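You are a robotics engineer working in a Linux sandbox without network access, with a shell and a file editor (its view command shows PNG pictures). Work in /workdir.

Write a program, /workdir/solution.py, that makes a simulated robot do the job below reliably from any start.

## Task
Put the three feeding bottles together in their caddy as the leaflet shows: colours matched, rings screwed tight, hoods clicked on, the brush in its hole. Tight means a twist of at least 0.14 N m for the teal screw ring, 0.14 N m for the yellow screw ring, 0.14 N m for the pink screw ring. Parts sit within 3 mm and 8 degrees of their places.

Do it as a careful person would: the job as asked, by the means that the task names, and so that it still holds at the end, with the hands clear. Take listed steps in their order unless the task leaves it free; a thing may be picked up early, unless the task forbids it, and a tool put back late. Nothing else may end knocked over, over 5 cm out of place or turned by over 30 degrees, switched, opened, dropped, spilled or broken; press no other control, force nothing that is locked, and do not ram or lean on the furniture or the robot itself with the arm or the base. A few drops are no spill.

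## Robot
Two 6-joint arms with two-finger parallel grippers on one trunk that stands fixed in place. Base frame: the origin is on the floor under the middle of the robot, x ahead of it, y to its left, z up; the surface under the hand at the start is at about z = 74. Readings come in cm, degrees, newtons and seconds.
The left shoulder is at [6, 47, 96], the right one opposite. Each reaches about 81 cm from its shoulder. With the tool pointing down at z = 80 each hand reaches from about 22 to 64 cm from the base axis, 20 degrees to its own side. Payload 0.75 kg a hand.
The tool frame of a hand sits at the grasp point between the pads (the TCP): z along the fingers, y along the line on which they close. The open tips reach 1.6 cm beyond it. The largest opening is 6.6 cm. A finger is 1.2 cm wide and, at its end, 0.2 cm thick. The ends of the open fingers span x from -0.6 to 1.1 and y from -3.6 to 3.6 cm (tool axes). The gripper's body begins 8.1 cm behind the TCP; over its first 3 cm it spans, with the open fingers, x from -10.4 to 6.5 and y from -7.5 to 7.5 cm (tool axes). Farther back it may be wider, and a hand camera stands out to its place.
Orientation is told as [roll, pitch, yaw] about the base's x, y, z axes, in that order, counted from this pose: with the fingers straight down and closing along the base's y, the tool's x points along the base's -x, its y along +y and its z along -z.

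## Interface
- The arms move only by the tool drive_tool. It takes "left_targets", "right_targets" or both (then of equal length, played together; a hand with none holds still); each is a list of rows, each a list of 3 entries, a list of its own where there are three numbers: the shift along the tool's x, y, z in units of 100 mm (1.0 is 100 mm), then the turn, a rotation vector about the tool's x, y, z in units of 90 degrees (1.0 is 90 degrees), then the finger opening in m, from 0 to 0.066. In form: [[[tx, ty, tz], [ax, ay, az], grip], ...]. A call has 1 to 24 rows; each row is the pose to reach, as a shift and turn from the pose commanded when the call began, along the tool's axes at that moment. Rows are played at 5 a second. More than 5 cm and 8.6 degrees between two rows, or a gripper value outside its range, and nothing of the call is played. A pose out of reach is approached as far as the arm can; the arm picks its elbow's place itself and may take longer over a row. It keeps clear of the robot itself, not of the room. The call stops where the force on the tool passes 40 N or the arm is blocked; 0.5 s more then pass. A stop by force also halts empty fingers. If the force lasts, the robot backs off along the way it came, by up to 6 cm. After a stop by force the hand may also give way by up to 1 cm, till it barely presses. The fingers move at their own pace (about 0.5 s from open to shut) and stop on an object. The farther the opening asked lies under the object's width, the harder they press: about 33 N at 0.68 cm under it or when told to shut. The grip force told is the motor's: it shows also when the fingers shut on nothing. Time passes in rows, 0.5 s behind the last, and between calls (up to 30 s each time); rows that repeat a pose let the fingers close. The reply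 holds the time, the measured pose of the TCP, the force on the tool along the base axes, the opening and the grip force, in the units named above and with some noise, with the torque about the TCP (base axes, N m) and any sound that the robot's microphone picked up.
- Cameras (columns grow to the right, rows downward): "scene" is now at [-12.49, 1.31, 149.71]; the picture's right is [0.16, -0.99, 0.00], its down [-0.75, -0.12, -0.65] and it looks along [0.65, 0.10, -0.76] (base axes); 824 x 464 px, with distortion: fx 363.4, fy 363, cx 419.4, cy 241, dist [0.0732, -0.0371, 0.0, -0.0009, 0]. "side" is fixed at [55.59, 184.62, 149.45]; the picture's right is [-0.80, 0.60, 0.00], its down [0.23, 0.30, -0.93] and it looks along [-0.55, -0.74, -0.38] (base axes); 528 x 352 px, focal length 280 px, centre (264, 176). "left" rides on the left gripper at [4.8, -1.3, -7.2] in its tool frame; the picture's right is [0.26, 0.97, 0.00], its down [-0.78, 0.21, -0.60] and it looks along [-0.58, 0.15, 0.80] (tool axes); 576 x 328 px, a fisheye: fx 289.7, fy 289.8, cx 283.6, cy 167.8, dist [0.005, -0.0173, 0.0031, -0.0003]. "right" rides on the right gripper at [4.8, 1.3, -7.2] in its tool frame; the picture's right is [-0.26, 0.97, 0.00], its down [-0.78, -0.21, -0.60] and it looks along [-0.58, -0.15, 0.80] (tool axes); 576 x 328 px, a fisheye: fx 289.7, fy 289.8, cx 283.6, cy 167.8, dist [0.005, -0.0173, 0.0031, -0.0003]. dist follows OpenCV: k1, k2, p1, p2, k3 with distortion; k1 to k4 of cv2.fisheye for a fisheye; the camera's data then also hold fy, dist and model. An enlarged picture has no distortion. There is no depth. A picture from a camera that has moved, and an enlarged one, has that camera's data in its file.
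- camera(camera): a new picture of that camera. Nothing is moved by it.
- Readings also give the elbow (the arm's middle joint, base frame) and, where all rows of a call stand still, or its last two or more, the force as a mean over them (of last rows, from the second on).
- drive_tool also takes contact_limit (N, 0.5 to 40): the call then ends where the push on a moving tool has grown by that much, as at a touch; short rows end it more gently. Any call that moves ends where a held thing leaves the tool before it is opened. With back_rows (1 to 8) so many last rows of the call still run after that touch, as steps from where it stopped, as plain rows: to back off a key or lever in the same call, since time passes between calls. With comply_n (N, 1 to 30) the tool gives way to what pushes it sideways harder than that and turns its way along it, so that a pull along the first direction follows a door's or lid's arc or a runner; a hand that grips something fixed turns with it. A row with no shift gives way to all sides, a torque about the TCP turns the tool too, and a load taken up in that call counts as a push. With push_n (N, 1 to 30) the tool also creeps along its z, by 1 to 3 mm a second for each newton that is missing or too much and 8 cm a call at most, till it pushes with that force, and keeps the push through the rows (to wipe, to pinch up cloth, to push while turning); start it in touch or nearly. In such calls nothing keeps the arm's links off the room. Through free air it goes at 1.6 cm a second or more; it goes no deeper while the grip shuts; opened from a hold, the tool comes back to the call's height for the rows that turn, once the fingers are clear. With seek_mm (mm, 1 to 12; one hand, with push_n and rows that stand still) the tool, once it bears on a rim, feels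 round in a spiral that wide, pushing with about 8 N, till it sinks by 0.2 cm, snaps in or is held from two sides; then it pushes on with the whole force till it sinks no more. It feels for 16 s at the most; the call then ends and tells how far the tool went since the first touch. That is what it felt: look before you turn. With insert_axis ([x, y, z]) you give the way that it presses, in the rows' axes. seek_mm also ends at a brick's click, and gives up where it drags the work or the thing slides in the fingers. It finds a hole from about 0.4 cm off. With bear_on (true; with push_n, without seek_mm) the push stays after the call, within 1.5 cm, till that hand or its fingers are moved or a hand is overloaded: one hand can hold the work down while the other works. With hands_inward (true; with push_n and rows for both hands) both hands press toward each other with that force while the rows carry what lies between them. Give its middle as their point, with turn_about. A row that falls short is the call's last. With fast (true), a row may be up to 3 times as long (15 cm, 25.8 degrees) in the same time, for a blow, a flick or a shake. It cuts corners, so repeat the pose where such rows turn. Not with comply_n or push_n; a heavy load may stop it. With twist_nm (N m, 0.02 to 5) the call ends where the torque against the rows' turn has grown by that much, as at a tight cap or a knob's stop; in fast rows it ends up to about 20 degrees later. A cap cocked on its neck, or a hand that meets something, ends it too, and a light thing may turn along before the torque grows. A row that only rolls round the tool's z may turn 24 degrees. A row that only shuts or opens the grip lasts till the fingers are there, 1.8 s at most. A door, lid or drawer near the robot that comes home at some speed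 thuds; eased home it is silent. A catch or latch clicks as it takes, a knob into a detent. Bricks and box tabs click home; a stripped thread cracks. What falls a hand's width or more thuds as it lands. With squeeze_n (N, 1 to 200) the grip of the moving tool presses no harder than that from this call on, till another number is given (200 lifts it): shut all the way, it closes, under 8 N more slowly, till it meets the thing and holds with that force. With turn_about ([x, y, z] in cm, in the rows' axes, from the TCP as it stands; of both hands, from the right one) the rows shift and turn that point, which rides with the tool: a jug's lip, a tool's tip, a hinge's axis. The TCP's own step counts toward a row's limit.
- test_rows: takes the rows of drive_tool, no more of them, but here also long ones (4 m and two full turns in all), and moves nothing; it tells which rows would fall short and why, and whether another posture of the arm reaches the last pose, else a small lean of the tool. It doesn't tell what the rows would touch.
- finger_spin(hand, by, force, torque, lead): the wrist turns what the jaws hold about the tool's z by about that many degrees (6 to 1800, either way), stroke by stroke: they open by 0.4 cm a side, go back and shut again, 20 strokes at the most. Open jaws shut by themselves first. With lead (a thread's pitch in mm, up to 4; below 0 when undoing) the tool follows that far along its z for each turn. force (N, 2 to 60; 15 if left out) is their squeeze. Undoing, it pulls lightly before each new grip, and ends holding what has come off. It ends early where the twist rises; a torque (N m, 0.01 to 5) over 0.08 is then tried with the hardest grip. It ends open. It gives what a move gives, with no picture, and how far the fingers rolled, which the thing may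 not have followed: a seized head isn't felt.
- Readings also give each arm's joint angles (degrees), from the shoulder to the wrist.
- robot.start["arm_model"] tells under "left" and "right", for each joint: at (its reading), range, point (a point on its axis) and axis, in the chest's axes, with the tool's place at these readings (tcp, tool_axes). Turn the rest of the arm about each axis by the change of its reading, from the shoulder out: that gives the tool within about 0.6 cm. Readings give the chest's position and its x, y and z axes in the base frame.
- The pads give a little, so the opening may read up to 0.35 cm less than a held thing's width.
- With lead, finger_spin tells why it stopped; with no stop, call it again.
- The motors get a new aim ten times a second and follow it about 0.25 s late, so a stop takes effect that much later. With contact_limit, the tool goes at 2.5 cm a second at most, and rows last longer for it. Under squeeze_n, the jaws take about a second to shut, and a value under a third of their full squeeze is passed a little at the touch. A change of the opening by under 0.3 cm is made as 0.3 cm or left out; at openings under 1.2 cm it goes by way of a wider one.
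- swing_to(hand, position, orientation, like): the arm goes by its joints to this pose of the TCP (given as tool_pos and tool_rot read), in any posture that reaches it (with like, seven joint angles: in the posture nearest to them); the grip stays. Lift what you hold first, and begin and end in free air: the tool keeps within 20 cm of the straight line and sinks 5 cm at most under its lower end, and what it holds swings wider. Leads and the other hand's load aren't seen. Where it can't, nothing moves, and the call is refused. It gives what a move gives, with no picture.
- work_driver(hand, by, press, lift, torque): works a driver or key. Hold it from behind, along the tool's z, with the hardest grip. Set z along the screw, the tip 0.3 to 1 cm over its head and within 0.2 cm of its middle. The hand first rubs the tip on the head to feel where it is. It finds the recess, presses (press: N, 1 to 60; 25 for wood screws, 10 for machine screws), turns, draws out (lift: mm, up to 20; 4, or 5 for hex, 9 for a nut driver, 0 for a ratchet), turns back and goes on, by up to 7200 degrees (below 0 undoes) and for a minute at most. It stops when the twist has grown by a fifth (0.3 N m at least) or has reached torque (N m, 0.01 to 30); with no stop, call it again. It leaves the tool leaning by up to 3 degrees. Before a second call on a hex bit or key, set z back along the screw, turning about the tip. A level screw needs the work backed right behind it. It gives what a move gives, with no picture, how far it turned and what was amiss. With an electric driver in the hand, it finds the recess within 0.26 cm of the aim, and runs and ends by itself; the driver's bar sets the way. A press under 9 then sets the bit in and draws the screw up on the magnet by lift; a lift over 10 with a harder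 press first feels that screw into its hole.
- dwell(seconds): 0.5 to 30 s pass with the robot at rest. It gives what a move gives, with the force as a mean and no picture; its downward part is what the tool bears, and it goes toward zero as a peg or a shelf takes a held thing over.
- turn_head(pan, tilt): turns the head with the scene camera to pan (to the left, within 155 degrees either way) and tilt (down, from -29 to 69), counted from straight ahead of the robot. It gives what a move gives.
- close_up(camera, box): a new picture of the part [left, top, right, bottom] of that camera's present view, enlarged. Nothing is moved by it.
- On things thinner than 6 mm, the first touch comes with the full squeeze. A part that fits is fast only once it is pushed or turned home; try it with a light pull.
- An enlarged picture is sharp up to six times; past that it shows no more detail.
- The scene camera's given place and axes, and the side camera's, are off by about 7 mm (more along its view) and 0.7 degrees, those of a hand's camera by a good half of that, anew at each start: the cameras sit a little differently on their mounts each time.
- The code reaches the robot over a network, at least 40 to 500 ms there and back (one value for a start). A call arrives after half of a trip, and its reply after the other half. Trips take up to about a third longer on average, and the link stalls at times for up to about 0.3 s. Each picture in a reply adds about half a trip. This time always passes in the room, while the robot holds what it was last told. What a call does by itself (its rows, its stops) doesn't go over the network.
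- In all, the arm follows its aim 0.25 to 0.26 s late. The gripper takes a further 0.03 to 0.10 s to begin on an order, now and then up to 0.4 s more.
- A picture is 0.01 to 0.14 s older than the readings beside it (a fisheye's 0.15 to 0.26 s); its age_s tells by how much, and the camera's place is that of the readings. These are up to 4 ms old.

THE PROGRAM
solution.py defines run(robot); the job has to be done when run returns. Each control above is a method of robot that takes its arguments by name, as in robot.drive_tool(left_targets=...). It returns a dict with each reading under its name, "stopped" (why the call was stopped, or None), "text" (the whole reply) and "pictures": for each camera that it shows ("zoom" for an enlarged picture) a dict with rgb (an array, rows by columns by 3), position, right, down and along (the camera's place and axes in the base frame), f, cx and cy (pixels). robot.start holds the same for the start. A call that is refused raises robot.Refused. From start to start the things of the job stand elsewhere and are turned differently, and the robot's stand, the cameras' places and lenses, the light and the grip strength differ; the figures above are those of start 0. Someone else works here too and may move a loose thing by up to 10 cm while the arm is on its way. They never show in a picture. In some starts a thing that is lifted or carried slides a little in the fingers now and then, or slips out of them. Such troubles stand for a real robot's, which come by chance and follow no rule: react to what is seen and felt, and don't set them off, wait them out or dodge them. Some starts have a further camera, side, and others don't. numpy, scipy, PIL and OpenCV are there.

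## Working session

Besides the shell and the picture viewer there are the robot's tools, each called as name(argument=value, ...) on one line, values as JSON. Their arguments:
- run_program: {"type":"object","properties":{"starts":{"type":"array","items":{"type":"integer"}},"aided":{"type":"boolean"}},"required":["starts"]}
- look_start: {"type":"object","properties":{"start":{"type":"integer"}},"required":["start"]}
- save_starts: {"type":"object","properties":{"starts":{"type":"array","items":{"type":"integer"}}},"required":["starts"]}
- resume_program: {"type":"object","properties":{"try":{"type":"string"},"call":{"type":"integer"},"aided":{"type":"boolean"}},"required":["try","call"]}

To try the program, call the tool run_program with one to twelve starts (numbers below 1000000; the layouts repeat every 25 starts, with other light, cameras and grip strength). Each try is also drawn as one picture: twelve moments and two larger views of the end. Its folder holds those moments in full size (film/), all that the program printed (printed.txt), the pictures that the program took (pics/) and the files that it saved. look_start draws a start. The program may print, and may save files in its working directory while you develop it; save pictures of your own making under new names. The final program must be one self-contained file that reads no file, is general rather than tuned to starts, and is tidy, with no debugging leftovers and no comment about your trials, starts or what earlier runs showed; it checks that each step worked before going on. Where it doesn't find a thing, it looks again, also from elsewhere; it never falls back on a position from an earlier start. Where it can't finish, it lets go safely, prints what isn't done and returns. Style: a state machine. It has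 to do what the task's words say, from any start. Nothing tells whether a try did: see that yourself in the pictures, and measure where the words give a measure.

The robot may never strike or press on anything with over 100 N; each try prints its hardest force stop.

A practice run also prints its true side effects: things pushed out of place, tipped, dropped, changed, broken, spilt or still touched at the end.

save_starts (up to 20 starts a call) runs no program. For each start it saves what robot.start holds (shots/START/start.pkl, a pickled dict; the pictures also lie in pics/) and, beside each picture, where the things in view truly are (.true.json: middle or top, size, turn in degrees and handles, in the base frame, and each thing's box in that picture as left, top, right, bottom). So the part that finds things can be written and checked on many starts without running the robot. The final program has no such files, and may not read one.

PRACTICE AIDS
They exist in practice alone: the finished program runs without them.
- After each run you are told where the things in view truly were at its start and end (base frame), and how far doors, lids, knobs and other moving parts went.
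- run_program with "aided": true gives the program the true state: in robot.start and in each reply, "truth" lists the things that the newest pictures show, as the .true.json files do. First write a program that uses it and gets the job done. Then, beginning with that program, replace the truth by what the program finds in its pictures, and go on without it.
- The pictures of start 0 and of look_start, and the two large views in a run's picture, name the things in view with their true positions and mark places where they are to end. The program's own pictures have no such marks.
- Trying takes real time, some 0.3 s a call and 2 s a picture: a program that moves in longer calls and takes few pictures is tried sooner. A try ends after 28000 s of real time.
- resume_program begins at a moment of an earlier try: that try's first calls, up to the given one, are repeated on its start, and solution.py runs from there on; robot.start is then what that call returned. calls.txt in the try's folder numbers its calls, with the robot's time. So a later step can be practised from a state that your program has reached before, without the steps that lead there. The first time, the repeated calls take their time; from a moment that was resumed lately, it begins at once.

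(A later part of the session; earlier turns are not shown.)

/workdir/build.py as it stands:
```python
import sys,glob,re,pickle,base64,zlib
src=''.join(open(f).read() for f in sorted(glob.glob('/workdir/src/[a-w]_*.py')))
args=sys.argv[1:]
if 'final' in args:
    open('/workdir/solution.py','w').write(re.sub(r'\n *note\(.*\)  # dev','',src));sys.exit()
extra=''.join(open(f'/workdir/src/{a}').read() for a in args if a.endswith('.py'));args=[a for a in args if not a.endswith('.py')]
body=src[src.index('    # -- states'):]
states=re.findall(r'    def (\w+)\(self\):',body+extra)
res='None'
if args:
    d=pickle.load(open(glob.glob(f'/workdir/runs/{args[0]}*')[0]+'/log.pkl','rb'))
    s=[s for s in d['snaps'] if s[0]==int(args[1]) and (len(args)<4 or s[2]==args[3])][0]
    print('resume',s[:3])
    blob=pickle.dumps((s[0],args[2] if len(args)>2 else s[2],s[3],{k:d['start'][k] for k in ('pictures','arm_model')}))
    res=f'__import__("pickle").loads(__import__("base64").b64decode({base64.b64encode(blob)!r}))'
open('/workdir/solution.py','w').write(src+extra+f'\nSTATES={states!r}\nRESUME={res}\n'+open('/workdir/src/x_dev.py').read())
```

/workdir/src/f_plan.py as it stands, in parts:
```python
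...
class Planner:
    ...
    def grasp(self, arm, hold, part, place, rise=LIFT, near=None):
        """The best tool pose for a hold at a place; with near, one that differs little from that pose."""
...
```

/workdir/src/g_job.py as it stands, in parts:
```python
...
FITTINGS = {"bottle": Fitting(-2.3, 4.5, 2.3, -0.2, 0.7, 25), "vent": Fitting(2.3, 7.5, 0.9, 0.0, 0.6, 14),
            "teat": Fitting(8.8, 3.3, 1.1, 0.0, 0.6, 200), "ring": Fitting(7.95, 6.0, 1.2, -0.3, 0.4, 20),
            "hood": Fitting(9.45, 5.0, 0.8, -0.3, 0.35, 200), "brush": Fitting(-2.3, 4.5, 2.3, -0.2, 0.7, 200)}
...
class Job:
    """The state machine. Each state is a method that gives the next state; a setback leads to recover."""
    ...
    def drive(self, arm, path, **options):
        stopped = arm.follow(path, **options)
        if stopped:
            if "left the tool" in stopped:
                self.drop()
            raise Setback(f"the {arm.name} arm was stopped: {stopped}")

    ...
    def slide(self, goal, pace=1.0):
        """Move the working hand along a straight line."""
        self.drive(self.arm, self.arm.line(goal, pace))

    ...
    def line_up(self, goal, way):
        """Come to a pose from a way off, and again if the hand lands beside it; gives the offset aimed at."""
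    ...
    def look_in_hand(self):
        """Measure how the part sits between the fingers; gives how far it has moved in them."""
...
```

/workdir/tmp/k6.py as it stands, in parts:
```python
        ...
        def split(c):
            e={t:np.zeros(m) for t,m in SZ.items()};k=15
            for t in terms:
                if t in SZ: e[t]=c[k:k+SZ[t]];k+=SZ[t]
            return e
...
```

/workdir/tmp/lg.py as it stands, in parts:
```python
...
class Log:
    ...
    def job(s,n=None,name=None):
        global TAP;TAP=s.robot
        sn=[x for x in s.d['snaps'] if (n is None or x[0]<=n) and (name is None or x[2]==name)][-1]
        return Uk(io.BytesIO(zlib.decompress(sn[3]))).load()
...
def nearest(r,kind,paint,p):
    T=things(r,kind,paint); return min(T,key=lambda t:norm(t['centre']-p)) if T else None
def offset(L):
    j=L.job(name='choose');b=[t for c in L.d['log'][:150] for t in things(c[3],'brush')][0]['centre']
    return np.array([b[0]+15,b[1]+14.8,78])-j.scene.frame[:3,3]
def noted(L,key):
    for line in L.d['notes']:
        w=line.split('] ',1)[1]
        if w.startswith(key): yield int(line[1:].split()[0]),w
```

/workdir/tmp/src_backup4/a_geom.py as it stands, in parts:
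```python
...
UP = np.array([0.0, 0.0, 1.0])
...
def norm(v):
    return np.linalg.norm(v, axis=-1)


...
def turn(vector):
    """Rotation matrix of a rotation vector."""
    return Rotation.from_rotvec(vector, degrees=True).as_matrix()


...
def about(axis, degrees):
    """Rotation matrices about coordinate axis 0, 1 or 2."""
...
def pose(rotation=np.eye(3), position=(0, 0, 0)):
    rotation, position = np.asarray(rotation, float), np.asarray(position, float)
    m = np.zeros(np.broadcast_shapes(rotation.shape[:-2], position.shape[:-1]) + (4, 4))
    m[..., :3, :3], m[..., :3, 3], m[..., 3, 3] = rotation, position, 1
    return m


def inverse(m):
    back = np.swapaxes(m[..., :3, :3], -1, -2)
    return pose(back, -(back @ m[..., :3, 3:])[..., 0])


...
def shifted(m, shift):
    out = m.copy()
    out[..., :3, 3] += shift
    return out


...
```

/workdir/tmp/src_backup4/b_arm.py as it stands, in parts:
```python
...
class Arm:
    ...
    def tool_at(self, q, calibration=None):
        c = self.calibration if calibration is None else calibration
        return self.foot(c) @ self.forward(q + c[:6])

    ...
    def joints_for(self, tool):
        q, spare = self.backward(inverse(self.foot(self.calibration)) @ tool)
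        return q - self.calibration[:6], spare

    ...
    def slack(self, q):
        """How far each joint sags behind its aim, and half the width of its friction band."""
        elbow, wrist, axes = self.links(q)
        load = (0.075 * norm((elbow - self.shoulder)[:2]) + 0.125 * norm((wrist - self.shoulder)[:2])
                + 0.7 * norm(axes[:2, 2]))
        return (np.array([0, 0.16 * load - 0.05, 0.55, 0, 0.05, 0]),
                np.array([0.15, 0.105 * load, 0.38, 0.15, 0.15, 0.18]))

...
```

```bash
cd /workdir/tmp && export OMP_NUM_THREADS=1 OPENBLAS_NUM_THREADS=1; A="41 42 43 44 45 46 47 48 49 54 55 56"; python3 t33.py 21 ring $A | grep -v hN | sed 's/ H0\.[01]\/[01]\/\.[0-9]*//g; s/ w5.16//' | cut -c1-300; python3 t33.py 21 hood $A | grep -v hN | sed 's/ H0\.[01]\/[01]\/\.[0-9]*//g; s/ w5.1//' | awk 'length>75' | cut -c1-260
```

```text
41:527 l25 h0 t0 g5.07 [-0.05 -0.13 t0] 0.3 0.2 P0.24/0.5/0.87
41:655 l35 h1 t0 g5.09 H0.1/2/.86 [-0.00 0.14 t0] 0.9 H0.1/2/.80 [0.13 0.29 t0] 0.8 H0.1/2/.76 [0.14 0.00 t0] 0.7 H0.1/6/.66 [-0.22 0.49 t1] 0.2 0.2 P0.25/0.1/0.89
41:833 r25 h2 t0 g5.04 [-0.00 -0.22 t1] 0.4 0.5 H0.1/5/.85 [0.00 0.00 t4] 0.3 0.3 P0.16/0.2/0.87
42:495 l25 h0 t0 g5.08 [-0.08 0.18 t0] 0.1 0.0 P0.13/0.5/0.84
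42:590 l25 h1 t0 g5.0 [0.00 0.00 t0] 0.1 0.0 P0.09/0.4/0.87
42:697 r25 h2 t0 g5.0 H0.1/2/.81 [0.00 0.00 t0] 0.6 H0.1/4/.78 [0.09 -0.05 t0] 0.7 [0.04 -0.14 t0] 0.2 0.5 H0.0/2/.76 [-0.31 0.07 t0] 0.7 [-0.15 -0.26 t0] 0.7 [-0.19 -0.12 t0] 0.2 0.0 P0.07/0.1/0.85
43:551 r35 h0 t0 g5.07 [0.08 -0.06 t0] 0.6 H0.1/3/.82 [0.06 0.08 t0] 0.1 0.2 P0.04/0.1/0.85
43:711 r25 h1 t0 g5.04 [0.12 -0.19 t0] -0.0 -0.1 P0.08/0.2/0.87
43:810 r25 h2 t19 g5.06 H0.2/1/.82 [0.00 0.00 t0] 0.1 -0.0 P0.10/0.1/0.82
44:577 l25 h0 t0 g5.05 [-0.13 0.06 t0] 0.1 0.1 P0.16/0.4/0.85
44:697 l25 h1 t0 g5.0 [0.04 -0.09 t0] 0.1 0.1 P0.16/0.4/0.86
44:790 l25 h2 !farther than a
44:821 r45 h2 t0 g5.08 H0.2/1/.63 [0.00 0.00 t1] 0.1 0.1 P0.11/0.3/0.82
45:774 l25 h0 t0 g5.08 [-0.05 0.09 t0] 0.4 H0.1/4/.88 [0.10 0.63 t0] 0.3 0.5 H0.1/6/.86 [0.01 -0.22 t0] 0.2 0.6 H0.0/2/.80 [-0.11 0.40 t0] 0.9 [-0.07 -0.27 t0] 0.9 [-0.01 0.22 t0] 0.3 0.2 P0.19/0.3/0.87
45:910 r35 h1 t0 g5.09 H1.3/4/.87 [0.06 0.08 t1] 0.6 H0.1/2/.82 [-0.02 0.14 t0] 0.8 H0.2/6/.86 [0.08 -0.06 t1] 0.8 H0.4/12/.80 [-0.09 0.20 t1] 0.9 H0.1/2/.83 [-0.06 -0.08 t1] 0.6 H0.1/3/.76 [0.02 -0.14 t1] 0.9 [0.13 0.16 t1] 0.8 H0.2/4/.85 [0.05 0.22 t0] 0.9 H0.1/2/.87 [-0.22 0.05 t0] 0.9 [-0.30 0.1
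45:1093 r25 h2 t0 g5.08 [0.00 0.00 t0] 0.7 [0.02 0.22 t0] 1.0 [0.14 0.03 t0] 1.0 [-0.17 0.11 t1] 0.6 [-0.11 -0.17 t1] 0.8 [0.08 -0.05 t0] 0.5 [0.14 0.03 t0] 0.9 [0.07 0.31 t1] 0.6 [-0.02 -0.22 t0] 0.9 [-0.22 0.02 t1] 0.9 !does not go
45:1196 r25 h2 t0 g5.06 [0.08 -0.06 t1] 0.9 H0.1/3/.85 [0.14 0.03 t0] 1.0 [0.19 -0.25 t0] 1.0 [-0.19 0.25 t0] 0.6 [-0.11 -0.17 t1] 0.9 [-0.14 -0.03 t1] 0.6 [0.22 -0.03 t1] 0.9 [0.03 0.22 t1] 1.0 [-0.08 -0.31 t1] 1.0 [-0.19 -0.11 t0] 0.7 !does not go
45:1294 r25 h2 t0 g5.06 [-0.08 0.05 t0] 0.5 [0.08 -0.05 t0] 0.9 [0.05 0.08 t1] 0.9 [-0.22 0.03 t0] 0.6 [-0.11 -0.17 t1] 0.6 [-0.05 -0.08 t1] 1.0 [0.39 -0.14 t0] 0.6 [0.03 0.22 t1] 0.6 [-0.08 -0.31 t1] 0.9 [-0.28 0.30 t1] 0.9 !does not go
45:1392 r25 h2 t0 g5.0 [0.11 0.17 t1] 0.6 [0.16 0.25 t1] 1.0 [-0.02 -0.22 t0] 0.9 [-0.19 -0.11 t1] 0.9 [-0.08 -0.31 t1] 0.9 [0.08 -0.05 t0] 0.6 [0.19 0.11 t0] 1.0 [-0.03 0.14 t1] 1.0 [0.17 -0.11 t0] 0.9 [-0.08 -0.31 t1] 1.0 !does not go
45:1491 r25 h2 t0 g5.0 [-0.16 0.12 t1] 0.9 [0.28 0.05 t0] 0.7 [0.11 -0.20 t1] 1.0 [-0.08 0.06 t1] 0.9 [-0.02 0.14 t0] 0.9 [-0.06 -0.08 t0] 0.7 [0.16 -0.12 t0] 0.9 [-0.05 0.28 t0] 1.0 [-0.20 -0.11 t1] 1.0 [-0.34 -0.13 t1] 0.9 !does not go
46:637 l25 h0 t0 g5.0 H0.1/2/.84 [-0.04 0.09 t0] 0.1 0.0 P0.12/0.3/0.87
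46:742 r45 h1 t0 g5.03 H0.2/6/.81 !room for the
46:769 l25 h1 t0 g5.02 [-0.01 0.22 t0] 0.1 0.0 P0.11/0.3/0.86
46:872 r25 h2 t0 g5.02 [0.11 0.16 t0] 0.2 -0.0 P0.16/0.1/0.84
47:559 r45 h0 t12 g5.03 H0.1/2/.73 [-0.10 0.03 t0] -0.5 -0.1 P0.02/0.1/0.87
47:681 r25 h1 t0 g5.03 [0.05 0.08 t0] -0.1 -0.1 P0.04/0.2/0.88
47:811 r25 h2 t0 g5.0 [-0.14 -0.04 t0] 0.6 [0.18 0.13 t0] 0.6 [0.04 -0.14 t0] 0.0 -0.0 P0.01/0.2/0.88
48:688 l25 h0 t0 g5.04 [0.00 0.00 t0] 0.1 0.1 P0.12/0.5/0.87
48:810 l25 h1 t0 g5.05 [0.00 0.00 t0] -0.0 0.1 P0.13/0.4/0.85
48:953 l35 h2 t0 g5.08 [0.09 0.05 t0] 0.1 0.1 P0.04/0.2/0.86
49:527 l25 h0 t0 g5.04 [-0.01 0.22 t0] 0.1 0.0 P0.07/0.3/0.87
49:647 l25 h1 t0 g5.04 H0.1/2/.86 [0.08 0.06 t0] -0.0 0.0 P0.08/0.3/0.84
49:791 r25 h2 t0 g5.04 [-0.14 -0.03 t0] 0.1 0.0 P0.09/0.1/0.89
54:525 l25 h0 t0 g5.07 [0.05 0.13 t0] 0.0 0.4 [0.01 0.22 t0] 0.1 0.3 P0.08/0.2/0.86
54:619 l35 h1 t0 g5.01 [-0.01 0.22 t0] 0.0 -0.1 P0.04/0.4/0.79
54:749 r35 h2 t0 g5.07 [0.00 0.00 t0] -0.1 -0.1 P0.06/0.1/0.83
55:484 r45 h0 t0 g5.07 H0.3/1/.73 [-0.12 -0.07 t1] 0.1 0.1 P0.09/0.1/0.87
55:596 r25 h1 t0 g5.03 H0.2/1/.82 [-0.06 -0.08 t0] 0.1 0.1 P0.13/0.3/0.88
55:709 r25 h2 t0 g5.05 H0.2/0/.76 [0.05 -0.13 t0] -0.0 0.1 P0.08/0.3/0.87
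56:576 l25 h0 t0 g4.99 [0.00 0.00 t0] 0.7 [0.09 0.27 t0] 0.0 -0.0 P0.07/0.2/0.82
56:675 r35 h1 t19 g5.02 H0.2/2/.88 [-0.06 -0.08 t0] -0.0 0.0 P0.08/0.2/0.85
56:800 r25 h2 t0 g4.99 H0.2/1/.64 [-0.05 -0.09 t0] 0.0 -0.0 P0.04/0.3/0.91
42:882 l25 h0 t0 g5.0 [0.09 0.04 t1] 0.5 [0.01 0.22 t1] 0.5 [0.05 0.13 t1] 0.5 [-0.22 0.23 t0] 0.1 P0.11/1.3/0.41
44:1080 r35 h2 t0 g4.95 H0.2/1/.55 [-0.08 0.21 t1] 0.6 [0.06 0.22 t1] 0.1 P0.05/2.2/0.50
48:1149 l55 h1 t0 g4.93 [0.08 -0.06 t1] 0.5 [0.13 0.16 t0] 0.1 P0.03/1.0/0.53
48:1190 r55 h2 t0 g4.93 H0.2/2/.82 [0.14 0.04 t1] 0.6 [0.29 0.29 t1] 0.7 H0.1/2/.77 [0.09 -0.05 t1] 0.5 H0.2/4/.78 [-0.02 0.36 t1] 0.2 P0.16/2.9/0.43
49:925 r55 h0 t0 g4.96 H0.2/1/.66 [0.14 -0.03 t0] 0.4 H0.1/3/.73 [0.08 0.05 t0] 0.1 P0.07/1.4/0.39
49:972 r35 h1 t0 g4.94 H0.2/1/.77 [0.27 0.17 t0] 0.4 H0.1/3/.67 [-0.01 0.14 t0] 0.5 [0.00 0.00 t1] 0.4 [-0.38 0.32 t1] 0.0 P0.03/1.9/0.50
54:894 l25 h0 t0 g4.98 H0.2/1/.78 [-0.00 -0.22 t0] 0.4 [0.18 0.09 t0] 0.6 [0.09 0.04 t1] -0.0 P0.09/2.4/0.42
55:842 r45 h0 t0 g5.01 H0.2/3/.70 H0.2/2/.77 [-0.07 0.07 t0] 0.2 P0.04/1.6/0.55
56:1067 r25 h2 t0 g4.99 H0.4/1/.71 [0.05 0.09 t1] 0.4 [0.05 0.31 t1] 0.0 P0.02/1.3/0.52
```

```bash
cd /workdir/tmp && export OMP_NUM_THREADS=1 OPENBLAS_NUM_THREADS=1; cat > t39.py <<'E'
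from lg import *
rows=[]
for run,sts in [(int(a.split(':')[0]),a.split(':')[1].split(',')) for a in sys.argv[1:]]:
  for st in sts:
    L=Log(run,st);off=offset(L);N=L.d['notes']
    for i,line in enumerate(N):
        n=int(line[1:].split()[0]);w=line.split('] ',1)[1]
        if w.startswith('line up') and 'peck 0.4' in N[i+1]:
            j=L.job(n-1);p=j.part
            if p.kind!='ring': continue
            r=L.calls[n][3];seat=j.place[:3,3]+off
            g=[nearest(r,k,c,seat+4*UP) for k,c in (('ring',p.paint),('teat',None),('vent',None),('bottle',None))]
            if not all(g): continue
            c=[np.array(x['centre'])[:2] for x in g]
            r2=L.calls[n+1][3];g2=[nearest(r2,k,cc,seat+4*UP) for k,cc in (('ring',p.paint),('teat',None),('vent',None),('bottle',None))]
            lag=float(N[i+1].split('lag ')[1].split()[0]);lag2=float(N[i+2].split('lag ')[1].split()[0]) if 'peck' in N[i+2] else 9
            rows.append((int(st),n,norm(c[0]-c[1]),norm(c[0]-c[2]),norm(c[1]-c[2]),norm(c[1]-c[3]),lag,lag2,g[0]['tilt'],g2[0]['centre'][2] if g2[0] else 0,g2[0]['tilt'] if g2[0] else 0,g2[1]['tilt'] if g2[1] else 0))
R=np.array(rows);ok=(R[:,6]<=.4)&(R[:,7]<=.4)
for col,name in ((2,'ring-teat'),(3,'ring-vent'),(4,'teat-vent'),(5,'teat-bottle')):
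    print(name,[(round(float(v),2),int(ok[abs(R[:,col]-v)<.005].sum()),int((abs(R[:,col]-v)<.005).sum())) for v in np.unique(R[:,col].round(2))])
print(R[~ok&(R[:,0]!=45)].round(2));print(R[R[:,0]==45][:22].round(2))
E
python3 t39.py 21:41,42,43,44,45,46,47,48,49,54,55,56 20:32,37,38
```

```text
ring-teat [(0.0, 6, 10), (0.1, 14, 26), (0.14, 10, 23), (0.2, 4, 18), (0.22, 5, 19), (0.28, 2, 6), (0.3, 2, 10), (0.32, 1, 8), (0.36, 0, 2), (0.4, 0, 1), (0.41, 0, 2), (0.42, 0, 1), (0.45, 0, 1), (0.51, 0, 1), (0.57, 0, 1), (0.61, 0, 1), (0.63, 1, 1), (0.67, 0, 1)]
ring-vent [(0.0, 8, 11), (0.1, 13, 28), (0.14, 9, 19), (0.2, 3, 16), (0.22, 6, 22), (0.28, 2, 7), (0.3, 2, 7), (0.32, 1, 9), (0.36, 0, 5), (0.41, 0, 1), (0.42, 0, 1), (0.45, 0, 2), (0.51, 0, 2), (0.54, 1, 1), (0.67, 0, 1)]
teat-vent [(0.0, 32, 61), (0.1, 11, 44), (0.14, 2, 27)]
teat-bottle [(0.0, 10, 23), (0.1, 27, 73), (0.14, 6, 25), (0.2, 0, 3), (0.22, 2, 8)]
[[ 41.   678.     0.2    0.2    0.     0.14   0.9    9.     0.    88.4    1.     1.  ]
 [ 41.   685.     0.32   0.32   0.     0.     0.84   9.     0.    88.3    1.     1.  ]
 [ 41.   690.     0.1    0.1    0.     0.1    0.7    9.     0.    88.2    4.     0.  ]
 [ 41.   864.     0.14   0.2    0.14   0.1    0.37   0.48   1.    87.9    1.     0.  ]
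 [ 42.   725.     0.14   0.1    0.1    0.14   0.56   9.     0.    88.2    4.     5.  ]
 [ 42.   730.     0.14   0.14   0.     0.1    0.72   9.     0.    88.4    1.     1.  ]
 [ 42.   736.     0.1    0.1    0.     0.1    0.23   0.53   0.    87.9    0.     0.  ]
 [ 42.   742.     0.41   0.41   0.     0.1    0.73   9.     0.    88.4    1.     2.  ]
 [ 42.   749.     0.32   0.32   0.     0.1    0.71   9.     0.    88.4    1.     1.  ]
 [ 43.   580.     0.     0.1    0.1    0.1    0.61   9.     0.    88.3    2.     2.  ]
 [ 47.   836.     0.2    0.22   0.1    0.14   0.59   9.     0.    88.3    1.     2.  ]
 [ 47.   841.     0.2    0.2    0.     0.1    0.64   9.     0.    88.4    1.     1.  ]
 [ 56.   602.     0.1    0.1    0.     0.1    0.66   9.     0.    88.4    1.     0.  ]
 [ 32.   946.     0.1    0.1    0.     0.1    0.46   9.     0.    88.1    0.     0.  ]
 [ 32.   953.     0.2    0.2    0.     0.1    0.5    9.     0.    88.1    0.     0.  ]
 [ 32.   960.     0.2    0.2    0.     0.1    0.77   9.     0.    88.4    1.     0.  ]
 [ 32.   965.     0.28   0.36   0.1    0.1    0.81   9.     0.    88.4    1.     0.  ]
 [ 32.   971.     0.1    0.2    0.1    0.     0.42   9.     0.    88.     0.     0.  ]
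 [ 32.   978.     0.22   0.22   0.14   0.14   0.78   9.     0.    88.4    1.     0.  ]
 [ 32.   983.     0.3    0.3    0.     0.     0.79   9.     0.    88.4    0.     0.  ]
 [ 32.   990.     0.36   0.45   0.1    0.     0.81   9.     0.    88.4    0.     0.  ]
 [ 38.   810.     0.22   0.22   0.     0.1    0.69   9.     1.    88.4    2.     2.  ]
 [ 38.   815.     0.2    0.2    0.     0.     0.71   9.     1.    88.4    1.     2.  ]]
[[  45.    804.      0.2     0.2     0.      0.1     0.41    9.      0.     87.9     4.      0.  ]
 [  45.    811.      0.67    0.67    0.      0.14    0.3     0.52    0.     87.8     0.      0.  ]
 [  45.    817.      0.22    0.22    0.      0.14    0.25    0.62    0.     87.8     0.      0.  ]
 [  45.    825.      0.61    0.51    0.1     0.2     0.87    9.      0.     88.4     1.      2.  ]
 [  45.    830.      0.14    0.28    0.14    0.14    0.89    9.      0.     88.4     1.      3.  ]
 [  45.    837.      0.32    0.22    0.1     0.1     0.32    0.2     0.     87.8     0.      0.  ]
 [  45.    939.      0.1     0.      0.1     0.      0.61    9.      1.     88.1     1.      0.  ]
 [  45.    945.      0.1     0.14    0.1     0.1     0.85    9.      0.     88.3     5.      0.  ]
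 [  45.    951.      0.2     0.1     0.1     0.1     0.76    9.      1.     88.2     6.      2.  ]
 [  45.    956.      0.14    0.22    0.1     0.1     0.91    9.      1.     88.4     1.      0.  ]
 [  45.    963.      0.      0.1     0.1     0.1     0.6     9.      1.     88.1     1.      0.  ]
 [  45.    970.      0.1     0.1     0.      0.1     0.92    9.      1.     88.4     1.      1.  ]
 [  45.    977.      0.3     0.2     0.1     0.1     0.85    9.      1.     88.3     2.      0.  ]
 [  45.    984.      0.2     0.22    0.1     0.1     0.91    9.      0.     88.4     1.      1.  ]
 [  45.    991.      0.14    0.28    0.14    0.1     0.95    9.      0.     88.4     0.      0.  ]
 [  45.    996.      0.22    0.32    0.1     0.1     0.32    0.33    1.     87.8     2.      0.  ]
 [  45.   1122.      0.1     0.1     0.14    0.1     0.69    9.      0.     88.2     1.      0.  ]
 [  45.   1129.      0.2     0.32    0.14    0.1     0.98    9.      0.     88.4     1.      0.  ]
 [  45.   1136.      0.14    0.1     0.1     0.      0.97    9.      0.     88.4     1.      0.  ]
 [  45.   1143.      0.32    0.3     0.1     0.14    0.62    9.      1.     88.1     1.      0.  ]
 [  45.   1149.      0.2     0.14    0.14    0.      0.84    9.      1.     88.3     1.      0.  ]
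 [  45.   1156.      0.22    0.14    0.1     0.2     0.46    9.      0.     87.9     0.      0.  ]]
```

```bash
cd /workdir && cat > src/x_wob.py <<'E'

def _wobble(self, aimed, tilt, radius, depth, turns=5, step=40):
    arm = self.arm
    lags = []
    for k in range(turns):
        height = arm.tool[2, 3] - aimed[2, 3]
        if height < 0.25: break
        pivot = pose(position=self.place[:3, 3] + height * UP)
        tools = []
        az = np.arange(0, 360 + 2 * step + 1, step)
        for a, s in zip(az, np.minimum(1, np.minimum(np.arange(1, len(az) + 1), np.arange(len(az))[::-1]) / 2)):
            d = about(2, a + 100 * k)[:, 0]
            tools.append(shifted(pivot @ pose(turn(s * tilt * np.cross(UP, d))) @ inverse(pivot) @ shifted(aimed, height * UP), s * radius * d - depth * UP))
        self.drive(arm, arm.joints_for(np.array(tools))[0])
        lags.append(round(arm.tool[2, 3] - aimed[2, 3], 2))
    return lags

def _truth(self):
    T = self.arm.reply['truth']; s = self.place[:3, 3]; out = ''
    for key in ('bottle', 'tube', 'teat', 'ring'):
        c = [t for t in T if t['name'].split()[-1] == key]
        if c:
            t = min(c, key=lambda t: norm(np.array(t['centre'])[:2] - s[:2])); out += f" {key[:2]}{(np.array(t['centre']) - s)[:2 + (key == 'ring')].round(1).tolist()}t{t['tilt']}"
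    return out.replace(', ', ' ')

def experiment(self):
    arm, part, fitting = self.arm, self.part, FITTINGS[self.part.kind]
    for (tilt, radius, depth), offset in TRIALS:
        tool = shifted(self.planner.grasp(arm, self.hold, part, self.place, 0, near=arm.tool), [*offset, 0])
        height = fitting.entry + 0.4
        aimed = shifted(tool, self.line_up(shifted(tool, height * UP), 1.8 * UP))
        before = _truth(self)
        self.drive(arm, arm.line(shifted(aimed, 0.0 * UP), 0.3, shifted(aimed, height * UP)))
        first = arm.tool[2, 3] - aimed[2, 3]
        lags = _wobble(self, aimed, tilt, radius, depth)
        print((tilt, radius, depth), offset, f'{first:.2f}', [float(x) for x in lags], before if first > .25 else '', '->', _truth(self) if first > .25 else '')
        self.slide(shifted(tool, (fitting.entry + 3) * UP), 0.7)
        self.look_in_hand()
Job.experiment = experiment
E
cat > src/x_par.py <<'E'

TRIALS = [((7, 0, 0.5), o) for o in [(0, 0), (0.25, 0), (0, 0.25), (-0.25, 0), (0, -0.25)]] + [((0, 0.45, 0.5), o) for o in [(0.25, 0), (0, 0.25), (-0.25, 0), (0, -0.25)]]
E
grep "STATE insert pink ring" runs/021_start45/notes.txt | head -3; N=$(grep "STATE insert pink ring" runs/021_start45/notes.txt | head -1 | cut -d' ' -f1 | tr -d '['); python3 build.py x_wob.py x_par.py 021_start45 $N experiment insert
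```

```text
[1120 2201s] STATE insert pink ring
[1220 2371s] STATE insert pink ring
[1317 2537s] STATE insert pink ring
resume (1120, 2201.2, 'insert')
```

resume_program(try="021_start45", call=1120, aided=true)

```text
start 45: the program ran to its end; ended at 2456 s after 106 calls; force stops 0; side effects: feeders pink ring is still touched; picture: runs/022_start45/film.png
truly, at the start (base frame, cm): teal feeding bottle middle [61.3, 40.5, 79.4], turned -150.0 degrees; vent tube middle [34.1, 38.7, 77.7], turned 168.0 degrees; bottle teat middle [50.0, 36.9, 76.6], turned -99.0 degrees; yellow feeding bottle middle [72.9, 29.1, 76.6], turned 86.0 degrees; vent tube middle [32.5, 29.9, 75.7], turned -119.0 degrees; bottle teat middle [29.8, -1.6, 76.5], turned -75.0 degrees; pink feeding bottle middle [33.0, 17.2, 80.4], turned 166.0 degrees; vent tube middle [62.7, -2.1, 76.3], turned -170.0 degrees; bottle teat middle [44.7, -20.5, 77.0], turned -92.0 degrees; teat brush middle [38.5, -13.0, 80.9], turned -90.0 degrees; teal screw ring middle [53.2, -23.1, 76.3], turned -54.0 degrees; teal teat hood middle [31.8, -38.4, 76.6], turned -125.0 degrees; yellow screw ring middle [37.5, -20.6, 76.3], turned 96.0 degrees; yellow teat hood middle [37.6, -8.1, 77.1], turned -91.0 degrees; pink screw ring middle [36.8, 5.7, 76.3], turned -121.0 degrees; pink teat hood middle [58.0, -38.2, 76.7], turned -40.0 degrees
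truly, at the end (base frame, cm): teal feeding bottle middle [53.6, 10.3, 81.1], turned 124.0 degrees; vent tube middle [53.7, 10.4, 84.0], turned -58.0 degrees; bottle teat middle [53.6, 10.4, 88.8], turned -161.0 degrees; yellow feeding bottle middle [53.6, 1.9, 81.1], turned 122.0 degrees; vent tube middle [53.6, 1.9, 84.0], turned 10.0 degrees; bottle teat middle [53.6, 1.8, 88.8], turned 38.0 degrees; pink feeding bottle middle [53.7, -6.6, 81.1], turned 142.0 degrees; vent tube middle [53.7, -6.6, 84.0], turned 39.0 degrees; bottle teat middle [53.7, -6.7, 88.8], turned -148.0 degrees; teat brush middle [38.5, -13.0, 80.9], turned -90.0 degrees; teal screw ring middle [53.6, 10.3, 86.7], turned 34.0 degrees; teal teat hood middle [31.7, -38.4, 76.6], turned -125.0 degrees; yellow screw ring middle [53.6, 1.9, 86.7], turned -80.0 degrees; yellow teat hood middle [37.6, -8.1, 77.1], turned -91.0 degrees; pink screw ring middle [53.7, -6.7, 91.8], turned -145.0 degrees; pink teat hood middle [58.0, -38.3, 76.7], turned -39.0 degrees
(7, 0, 0.5) (0, 0) 0.72 [0.95, 0.97, 0.99, 1.01, 1.13]  bo[-0.1 0.1]t0 tu[-0.1 0.0]t0 te[-0.2 0.1]t0 ri[-0.1 0.0 3.3]t0 ->  bo[-0.2 0.1]t0 tu[-0.2 0.2]t0 te[-0.2 0.2]t0 ri[-0.1 0.1 2.2]t2
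(7, 0, 0.5) (0.25, 0) 1.32 [1.53, 1.33, 1.4, 1.37, 1.64]  bo[-0.2 0.1]t0 tu[-0.2 0.2]t0 te[-0.2 0.2]t0 ri[-0.1 0.3 3.3]t1 ->  bo[-0.1 0.0]t0 tu[-0.0 0.0]t0 te[0.1 0.0]t0 ri[0.3 0.1 2.8]t4
(7, 0, 0.5) (0, 0.25) 1.37 [1.41, 1.11, 1.06, 1.25, 1.43]  bo[-0.1 0.0]t0 tu[-0.0 0.0]t0 te[0.1 0.0]t0 ri[-0.1 0.3 3.3]t0 ->  bo[-0.2 0.1]t1 tu[-0.2 0.3]t1 te[-0.3 0.4]t1 ri[0.1 0.2 2.5]t2
(7, 0, 0.5) (-0.25, 0) 1.30 [1.53, 1.39, 1.38, 1.46, 1.62]  bo[-0.2 0.1]t0 tu[-0.2 0.0]t0 te[-0.3 0.1]t0 ri[-0.1 -0.3 3.1]t0 ->  bo[-0.2 0.1]t0 tu[-0.3 0.1]t0 te[-0.4 0.1]t0 ri[-0.5 0.2 2.6]t2
(7, 0, 0.5) (0, -0.25) 1.32 [1.36, 1.39, 1.4, 1.32, 1.47]  bo[-0.2 0.1]t0 tu[-0.3 0.1]t0 te[-0.4 0.1]t0 ri[-0.1 -0.2 3.2]t1 ->  bo[-0.2 0.1]t0 tu[-0.3 0.0]t0 te[-0.3 0.0]t0 ri[-0.2 -0.2 2.5]t1
(0, 0.45, 0.5) (0.25, 0) 1.31 [1.48, 1.47, 1.42, 1.55, 1.67]  bo[-0.2 0.1]t0 tu[-0.2 0.0]t0 te[-0.3 0.0]t0 ri[0.4 0.0 3.2]t0 ->  bo[-0.1 0.1]t0 tu[-0.1 0.1]t0 te[-0.1 0.2]t0 ri[-0.0 0.1 2.8]t2
(0, 0.45, 0.5) (0, 0.25) 0.76 [0.83, 0.88, 1.05, 1.13, 1.23]  bo[-0.1 0.1]t0 tu[-0.1 0.1]t0 te[-0.1 0.2]t0 ri[-0.1 0.4 3.3]t1 ->  bo[-0.1 0.1]t0 tu[-0.0 0.2]t0 te[-0.0 0.3]t0 ri[-0.1 0.3 2.3]t1
(0, 0.45, 0.5) (-0.25, 0) 1.26 [1.32, 1.35, 1.42, 1.69, 1.8]  bo[-0.1 0.1]t0 tu[-0.0 0.2]t0 te[-0.0 0.3]t0 ri[-0.3 0.0 3.3]t1 ->  bo[-0.0 0.1]t0 tu[-0.1 0.0]t0 te[-0.2 0.1]t0 ri[-0.3 0.2 3.0]t2
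(0, 0.45, 0.5) (0, -0.25) 1.35 [1.36, 1.37, 1.32, 1.4, 1.57]  bo[-0.0 0.1]t0 tu[-0.1 0.0]t0 te[-0.2 0.1]t0 ri[-0.1 -0.2 3.5]t1 ->  bo[-0.1 0.1]t0 tu[-0.1 0.1]t0 te[-0.1 0.0]t0 ri[-0.1 -0.1 2.6]t1
calls 1226 time 2456 cpu 10 views 9
```

```bash
cd /workdir/tmp && export OMP_NUM_THREADS=1 OPENBLAS_NUM_THREADS=1; for s in 41 42 43 44 45 46 47 48 49 54 55 56; do echo -n "$s: "; grep -h "line up" ../runs/021_start$s/notes.txt | sed 's/.*\] //' | awk '{printf "%.1f ", $1}' | cut -c1-200; echo; done; sed -n '/^\[1120 /,/^\[1137 /p' ../runs/021_start45/notes.txt | cut -c1-150
```

```text
41: -0.0 0.1 0.0 0.0 -0.0 0.1 -0.0 -0.1 -0.1 -0.1 -0.1 -0.1 -0.1 -0.2 -0.1 0.0 -0.1 0.1 -0.1 0.0 0.1 0.1 -0.1 -0.1 0.0 -0.1 0.0 0.0 -0.2 0.1 -0.3 -0.2 -0.3 -0.3 -0.3 -0.4 -0.2 -0.3 -0.4 -0.5 -0.4 -0.3 -0.

42: -0.0 0.1 0.2 0.4 -0.1 0.1 0.2 -0.0 -0.1 -0.1 -0.0 0.0 0.2 0.9 -0.0 -0.2 0.1 -0.0 -0.1 -0.1 -0.0 -0.1 -0.1 -0.0 -0.1 -0.1 -0.1 -0.2 -0.1 -0.2 -0.2 -0.2 -0.3 -0.3 -0.3 -0.3 -0.3 -0.4 -0.3 -0.4 -0.4 -0.3

43: -0.1 -0.0 0.4 0.2 0.1 -0.0 0.0 -0.0 0.0 0.0 -0.0 -0.1 -0.1 -0.0 0.1 -0.1 -0.1 0.0 0.0 -0.0 -0.2 -0.1 0.1 -0.1 -0.1 0.0 0.0 0.1 -0.0 -0.1 -0.0 0.0 -0.0 -0.1 -0.0 0.1 0.1 0.1 0.2 0.2 -0.1 0.1 0.2 -0.0 0

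44: -0.0 0.1 0.0 0.2 0.3 -0.1 -0.0 0.0 -0.0 -0.1 0.0 -0.0 -0.1 -0.1 -0.0 -0.1 -0.1 -0.1 -0.1 -0.1 -0.1 -0.1 -0.1 -0.0 -0.0 -0.1 -0.1 0.1 -0.0 -0.1 -0.1 -0.1 -0.0 0.0 -0.1 0.2 -0.1 0.2 -0.1 0.0 -0.0 

45: 0.0 0.0 -0.0 0.3 0.1 0.2 -0.0 -0.1 -0.1 -0.0 -0.2 -0.1 -0.1 -0.2 0.0 -0.0 -0.0 -0.1 -0.0 -0.0 0.1 -0.0 -0.1 0.1 0.0 -0.0 -0.0 -0.0 0.3 -0.0 -0.0 -0.1 0.0 -0.0 -0.1 -0.0 -0.0 -0.1 -0.0 -0.1 -0.1 -0.1 -

46: -0.2 -0.1 0.1 0.1 0.3 0.3 0.1 -0.1 0.2 0.1 0.1 -0.0 -0.2 -0.1 -0.1 -0.1 -0.1 -0.2 0.4 -0.1 -0.1 -0.1 -0.1 -0.1 0.1 -0.0 0.0 -0.1 -0.1 0.1 0.1 0.1 -0.1 

47: 0.1 -0.0 0.0 0.1 0.0 -0.1 0.0 0.0 -0.1 0.1 -0.0 0.0 -0.0 -0.0 -0.1 0.0 0.1 0.3 0.6 0.4 -0.1 0.1 -0.0 -0.0 0.1 0.1 -0.0 0.0 -0.2 -0.1 

48: 0.0 -0.0 -0.0 0.3 0.1 -0.1 0.0 0.0 -0.1 0.1 0.1 -0.1 -0.1 0.2 -0.1 -0.1 0.1 0.0 0.0 0.0 0.1 -0.0 0.2 -0.0 -0.2 -0.1 0.2 0.0 -0.0 -0.1 0.0 -0.1 -0.2 -0.1 -0.1 -0.1 -0.1 -0.1 0.1 0.0 0.0 -0.1 0.1 -0.1 

49: 0.0 -0.1 -0.1 -0.1 0.1 0.1 -0.1 -0.1 -0.1 -0.1 0.0 0.1 -0.1 -0.0 -0.1 0.0 0.9 -0.2 0.0 -0.1 -0.2 -0.2 0.1 0.0 -0.1 0.1 0.0 -0.0 0.2 0.3 0.2 -0.0 -0.0 -0.0 -0.1 0.1 -0.0 0.1 0.0 -0.0 -0.0 -0.0 0.0 0.1 

54: 0.1 0.1 -0.1 0.3 0.3 0.5 0.3 0.1 0.4 0.2 0.1 -0.0 -0.0 0.1 -0.0 0.1 -0.1 0.0 -0.0 -0.2 -0.1 -0.0 0.2 -0.0 0.0 0.1 0.1 0.0 0.1 -0.0 0.0 0.0 0.0 0.1 0.5 0.0 -0.2 0.0 

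55: 0.2 0.1 -0.1 0.0 0.0 -0.0 0.1 -0.0 0.0 -0.2 -0.1 0.0 0.1 -0.0 -0.0 0.0 -0.1 0.4 0.5 -0.1 -0.1 0.1 0.1 -0.1 -0.1 -0.0 -0.0 -0.0 -0.1 -0.1 -0.1 -0.0 -0.1 -0.1 0.0 -0.1 -0.1 

56: 0.0 -0.1 0.1 -0.1 -0.1 -0.0 -0.0 -0.1 0.1 0.1 -0.1 -0.0 -0.1 0.0 -0.1 -0.1 -0.2 -0.1 -0.0 -0.0 0.0 -0.1 -0.0 -0.1 0.1 -0.1 -0.0 -0.1 -0.1 -0.2 -0.1 -0.2 0.0 -0.1 0.0 -0.1 -0.2 0.0 -0.1 -0.1 

[1120 2201s] in hand [0.43 0.02 1.8 ] [-0.42 -0.   -0.91] moved [-0.   -0.    0.01] 0.1 share 0.82 gap 5.08
[1120 2201s] STATE insert pink ring
[1121 2205s] line up [-0.18 -0.29  0.  ] -0.6422995495048127 0.32171891204978326
[1122 2207s] line up [ 0.01 -0.05  0.  ] -0.56300767524516 0.5704537973774892
[1123 2208s] peck 0.4 miss 0 lag 0.69 [-0.05 -0.    1.09] [2.5, 1.6, 2.6]
[1126 2211s] in hand [0.43 0.02 1.8 ] [-0.42 -0.   -0.91] moved [ 0. -0. -0.] 0.0 share 0.84 gap 5.08
[1127 2214s] line up [-0.03 -0.31  0.  ] -0.7306381953652306 0.4257849080972155
[1128 2217s] line up [-0.18  0.11  0.  ] -0.6746940916055593 0.7299717714067141
[1129 2219s] line up [ 0.15 -0.12  0.  ] -0.5528002579935105 0.4548577876108043
[1130 2220s] peck 0.4 miss 0 lag 0.98 [0.18 0.13 1.38] [0.5, 1.7, 4.5]
[1133 2223s] in hand [0.43 0.02 1.8 ] [-0.42 -0.   -0.91] moved [ 0.  0. -0.] 0.0 share 0.84 gap 5.08
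[1134 2226s] line up [-0.13 -0.19  0.  ] -0.46412879768442394 0.07815834597044817
[1135 2229s] line up [-0.08  0.12  0.  ] -0.653746394285875 0.5398427409259086
[1136 2231s] line up [ 0.1  -0.24  0.  ] -0.691795862717683 0.5136353303746158
[1137 2232s] peck 0.4 miss 0 lag 0.97 [0.12 0.1  1.37] [0.6, 1.4, 8.5]
```

```bash
cd /workdir/tmp && export OMP_NUM_THREADS=1 OPENBLAS_NUM_THREADS=1; cat > t40.py <<'E'
from lg import *
# per start and joint: sag and band errors, from calls that end a travel or a line-up
for st in sys.argv[2:]:
    L=Log(sys.argv[1],st);j=L.job(name='choose');A=L.d['aims'];lu={n for n,w in noted(L,'line up')};vs=set(L.d['views'])
    for a in j.arms:
        X=[];last=None
        for n,h,aim,q,stop in A:
            if h!=a.name: continue
            if last is not None and not stop and (n in lu or n+2 in vs):
                sag,band=a.slack(q);e=q-(aim+sag)
                if n in lu:
                    T=a.tool_at(q);d=q-a.joints_for(shifted(T,1.8*UP))[0];way=np.where(abs(d)>.5,np.sign(d),0)
                else: way=np.where(abs(q-last)>3,np.sign(q-last),0);way[1]=-np.sign(e[1])*(abs(q-last)[1]>3)
                X.append((e,way,band,n in lu))
            last=q
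        e,way,band,isl=map(np.array,zip(*X));out=f'{st}{a.name[0]}'
        for k in range(5):
            m=way[:,k]!=0;M=np.c_[np.ones(m.sum()) if k!=1 else band[m,k],-way[m,k]*band[m,k]];c=np.linalg.lstsq(M,e[m,k],rcond=None)[0]
            r0=e[m,k]+way[m,k]*band[m,k];r=e[m,k]-M@c
            out+=f' |{c[0]:5.2f} x{c[1]:.1f} {np.sqrt(np.mean(r0**2)):.2f}>{r.std():.2f}'
        print(out)
E
python3 t40.py 21 41 42 43 44 45 46 47 48 49 54 55 56
```

```text
41l |-0.03 x0.6 0.14>0.13 |-0.07 x1.0 0.26>0.25 |-0.07 x1.2 0.50>0.48 | 0.08 x1.7 0.29>0.27 |-0.08 x1.4 0.32>0.30
41r |-0.01 x1.0 0.13>0.13 | 0.14 x1.0 0.29>0.26 |-0.69 x0.8 0.93>0.65 | 0.06 x1.9 0.42>0.39 | 0.30 x1.4 0.50>0.39
42l | 0.06 x1.0 0.15>0.14 |-0.00 x1.0 0.21>0.21 |-0.18 x0.8 0.46>0.43 |-0.05 x1.4 0.45>0.44 |-0.02 x1.6 0.31>0.30
42r | 0.01 x1.0 0.10>0.10 |-0.08 x1.1 0.25>0.23 |-0.03 x1.0 0.42>0.42 |-0.02 x1.3 0.30>0.30 |-0.05 x1.4 0.32>0.31
43l | 0.03 x0.9 0.12>0.11 |-0.01 x1.0 0.20>0.20 |-0.16 x0.8 0.44>0.41 | 0.01 x1.8 0.28>0.25 | 0.00 x1.6 0.30>0.28
43r | 0.01 x0.9 0.12>0.12 |-0.14 x1.0 0.24>0.21 |-0.01 x0.9 0.33>0.32 |-0.05 x1.7 0.32>0.30 |-0.11 x0.9 0.29>0.27
44l |-0.00 x0.9 0.11>0.11 | 0.02 x1.1 0.18>0.17 |-0.10 x1.0 0.26>0.25 | 0.09 x1.2 0.40>0.39 |-0.02 x1.4 0.28>0.27
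44r | 0.12 x1.0 0.18>0.13 |-0.15 x1.0 0.25>0.20 | 0.18 x1.0 0.50>0.46 | 0.16 x1.7 0.34>0.29 |-0.12 x1.1 0.31>0.29
45l | 0.01 x0.9 0.16>0.16 | 0.06 x1.0 0.26>0.25 |-0.28 x0.7 0.62>0.56 | 0.09 x1.4 0.40>0.39 | 0.10 x1.2 0.38>0.36
45r | 0.05 x1.2 0.16>0.15 |-0.14 x1.0 0.24>0.21 |-0.47 x1.3 0.68>0.42 |-0.09 x1.7 0.37>0.34 | 0.14 x2.0 0.39>0.31
46l |-0.03 x1.1 0.10>0.10 | 0.02 x1.0 0.19>0.19 |-0.26 x1.0 0.39>0.29 |-0.08 x1.8 0.30>0.26 | 0.02 x1.2 0.28>0.27
46r | 0.01 x1.1 0.10>0.10 |-0.00 x1.0 0.18>0.18 |-0.20 x1.1 0.36>0.29 |-0.02 x1.4 0.29>0.28 | 0.02 x1.4 0.26>0.25
47l | 0.01 x1.0 0.09>0.09 |-0.03 x1.1 0.23>0.21 |-0.05 x0.8 0.38>0.37 |-0.06 x1.6 0.30>0.28 |-0.01 x1.2 0.28>0.28
47r | 0.03 x1.1 0.09>0.09 | 0.10 x1.0 0.25>0.23 |-0.32 x0.8 0.46>0.33 | 0.05 x2.0 0.31>0.27 | 0.07 x1.3 0.28>0.27
48l | 0.02 x1.0 0.11>0.11 |-0.10 x1.0 0.20>0.18 |-0.02 x0.9 0.35>0.35 |-0.04 x1.6 0.31>0.30 |-0.06 x1.4 0.28>0.27
48r | 0.03 x1.1 0.11>0.11 | 0.20 x0.8 0.52>0.41 |-1.02 x0.9 1.45>1.03 | 0.25 x3.3 0.93>0.81 | 0.51 x1.2 0.79>0.60
49l | 0.01 x1.1 0.10>0.10 |-0.01 x1.1 0.17>0.16 |-0.12 x0.9 0.32>0.30 |-0.07 x1.3 0.32>0.30 | 0.01 x1.3 0.28>0.27
49r | 0.00 x1.0 0.11>0.11 | 0.03 x1.0 0.22>0.22 |-0.21 x0.7 0.44>0.38 |-0.08 x1.1 0.39>0.38 | 0.08 x1.6 0.31>0.28
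54l |-0.04 x1.2 0.13>0.12 |-0.04 x1.1 0.25>0.24 |-0.03 x1.1 0.41>0.41 | 0.04 x1.9 0.35>0.32 |-0.07 x1.4 0.34>0.33
54r | 0.02 x1.1 0.09>0.09 |-0.06 x1.0 0.20>0.20 |-0.01 x1.0 0.39>0.39 |-0.04 x1.3 0.29>0.28 |-0.09 x1.2 0.29>0.28
55l |-0.01 x0.8 0.09>0.09 |-0.02 x0.9 0.21>0.20 |-0.24 x0.9 0.44>0.38 |-0.05 x2.0 0.36>0.32 | 0.05 x1.2 0.30>0.29
55r | 0.00 x0.8 0.11>0.11 |-0.12 x1.0 0.23>0.20 |-0.02 x1.1 0.34>0.34 |-0.08 x1.7 0.32>0.30 |-0.06 x1.7 0.29>0.27
56l |-0.01 x0.6 0.11>0.09 |-0.10 x1.0 0.22>0.21 |-0.02 x0.9 0.34>0.34 | 0.10 x1.8 0.33>0.30 |-0.07 x1.4 0.27>0.26
56r | 0.01 x0.8 0.12>0.12 |-0.02 x1.0 0.20>0.19 |-0.15 x1.0 0.39>0.37 |-0.01 x1.9 0.29>0.25 |-0.02 x1.3 0.32>0.32
```

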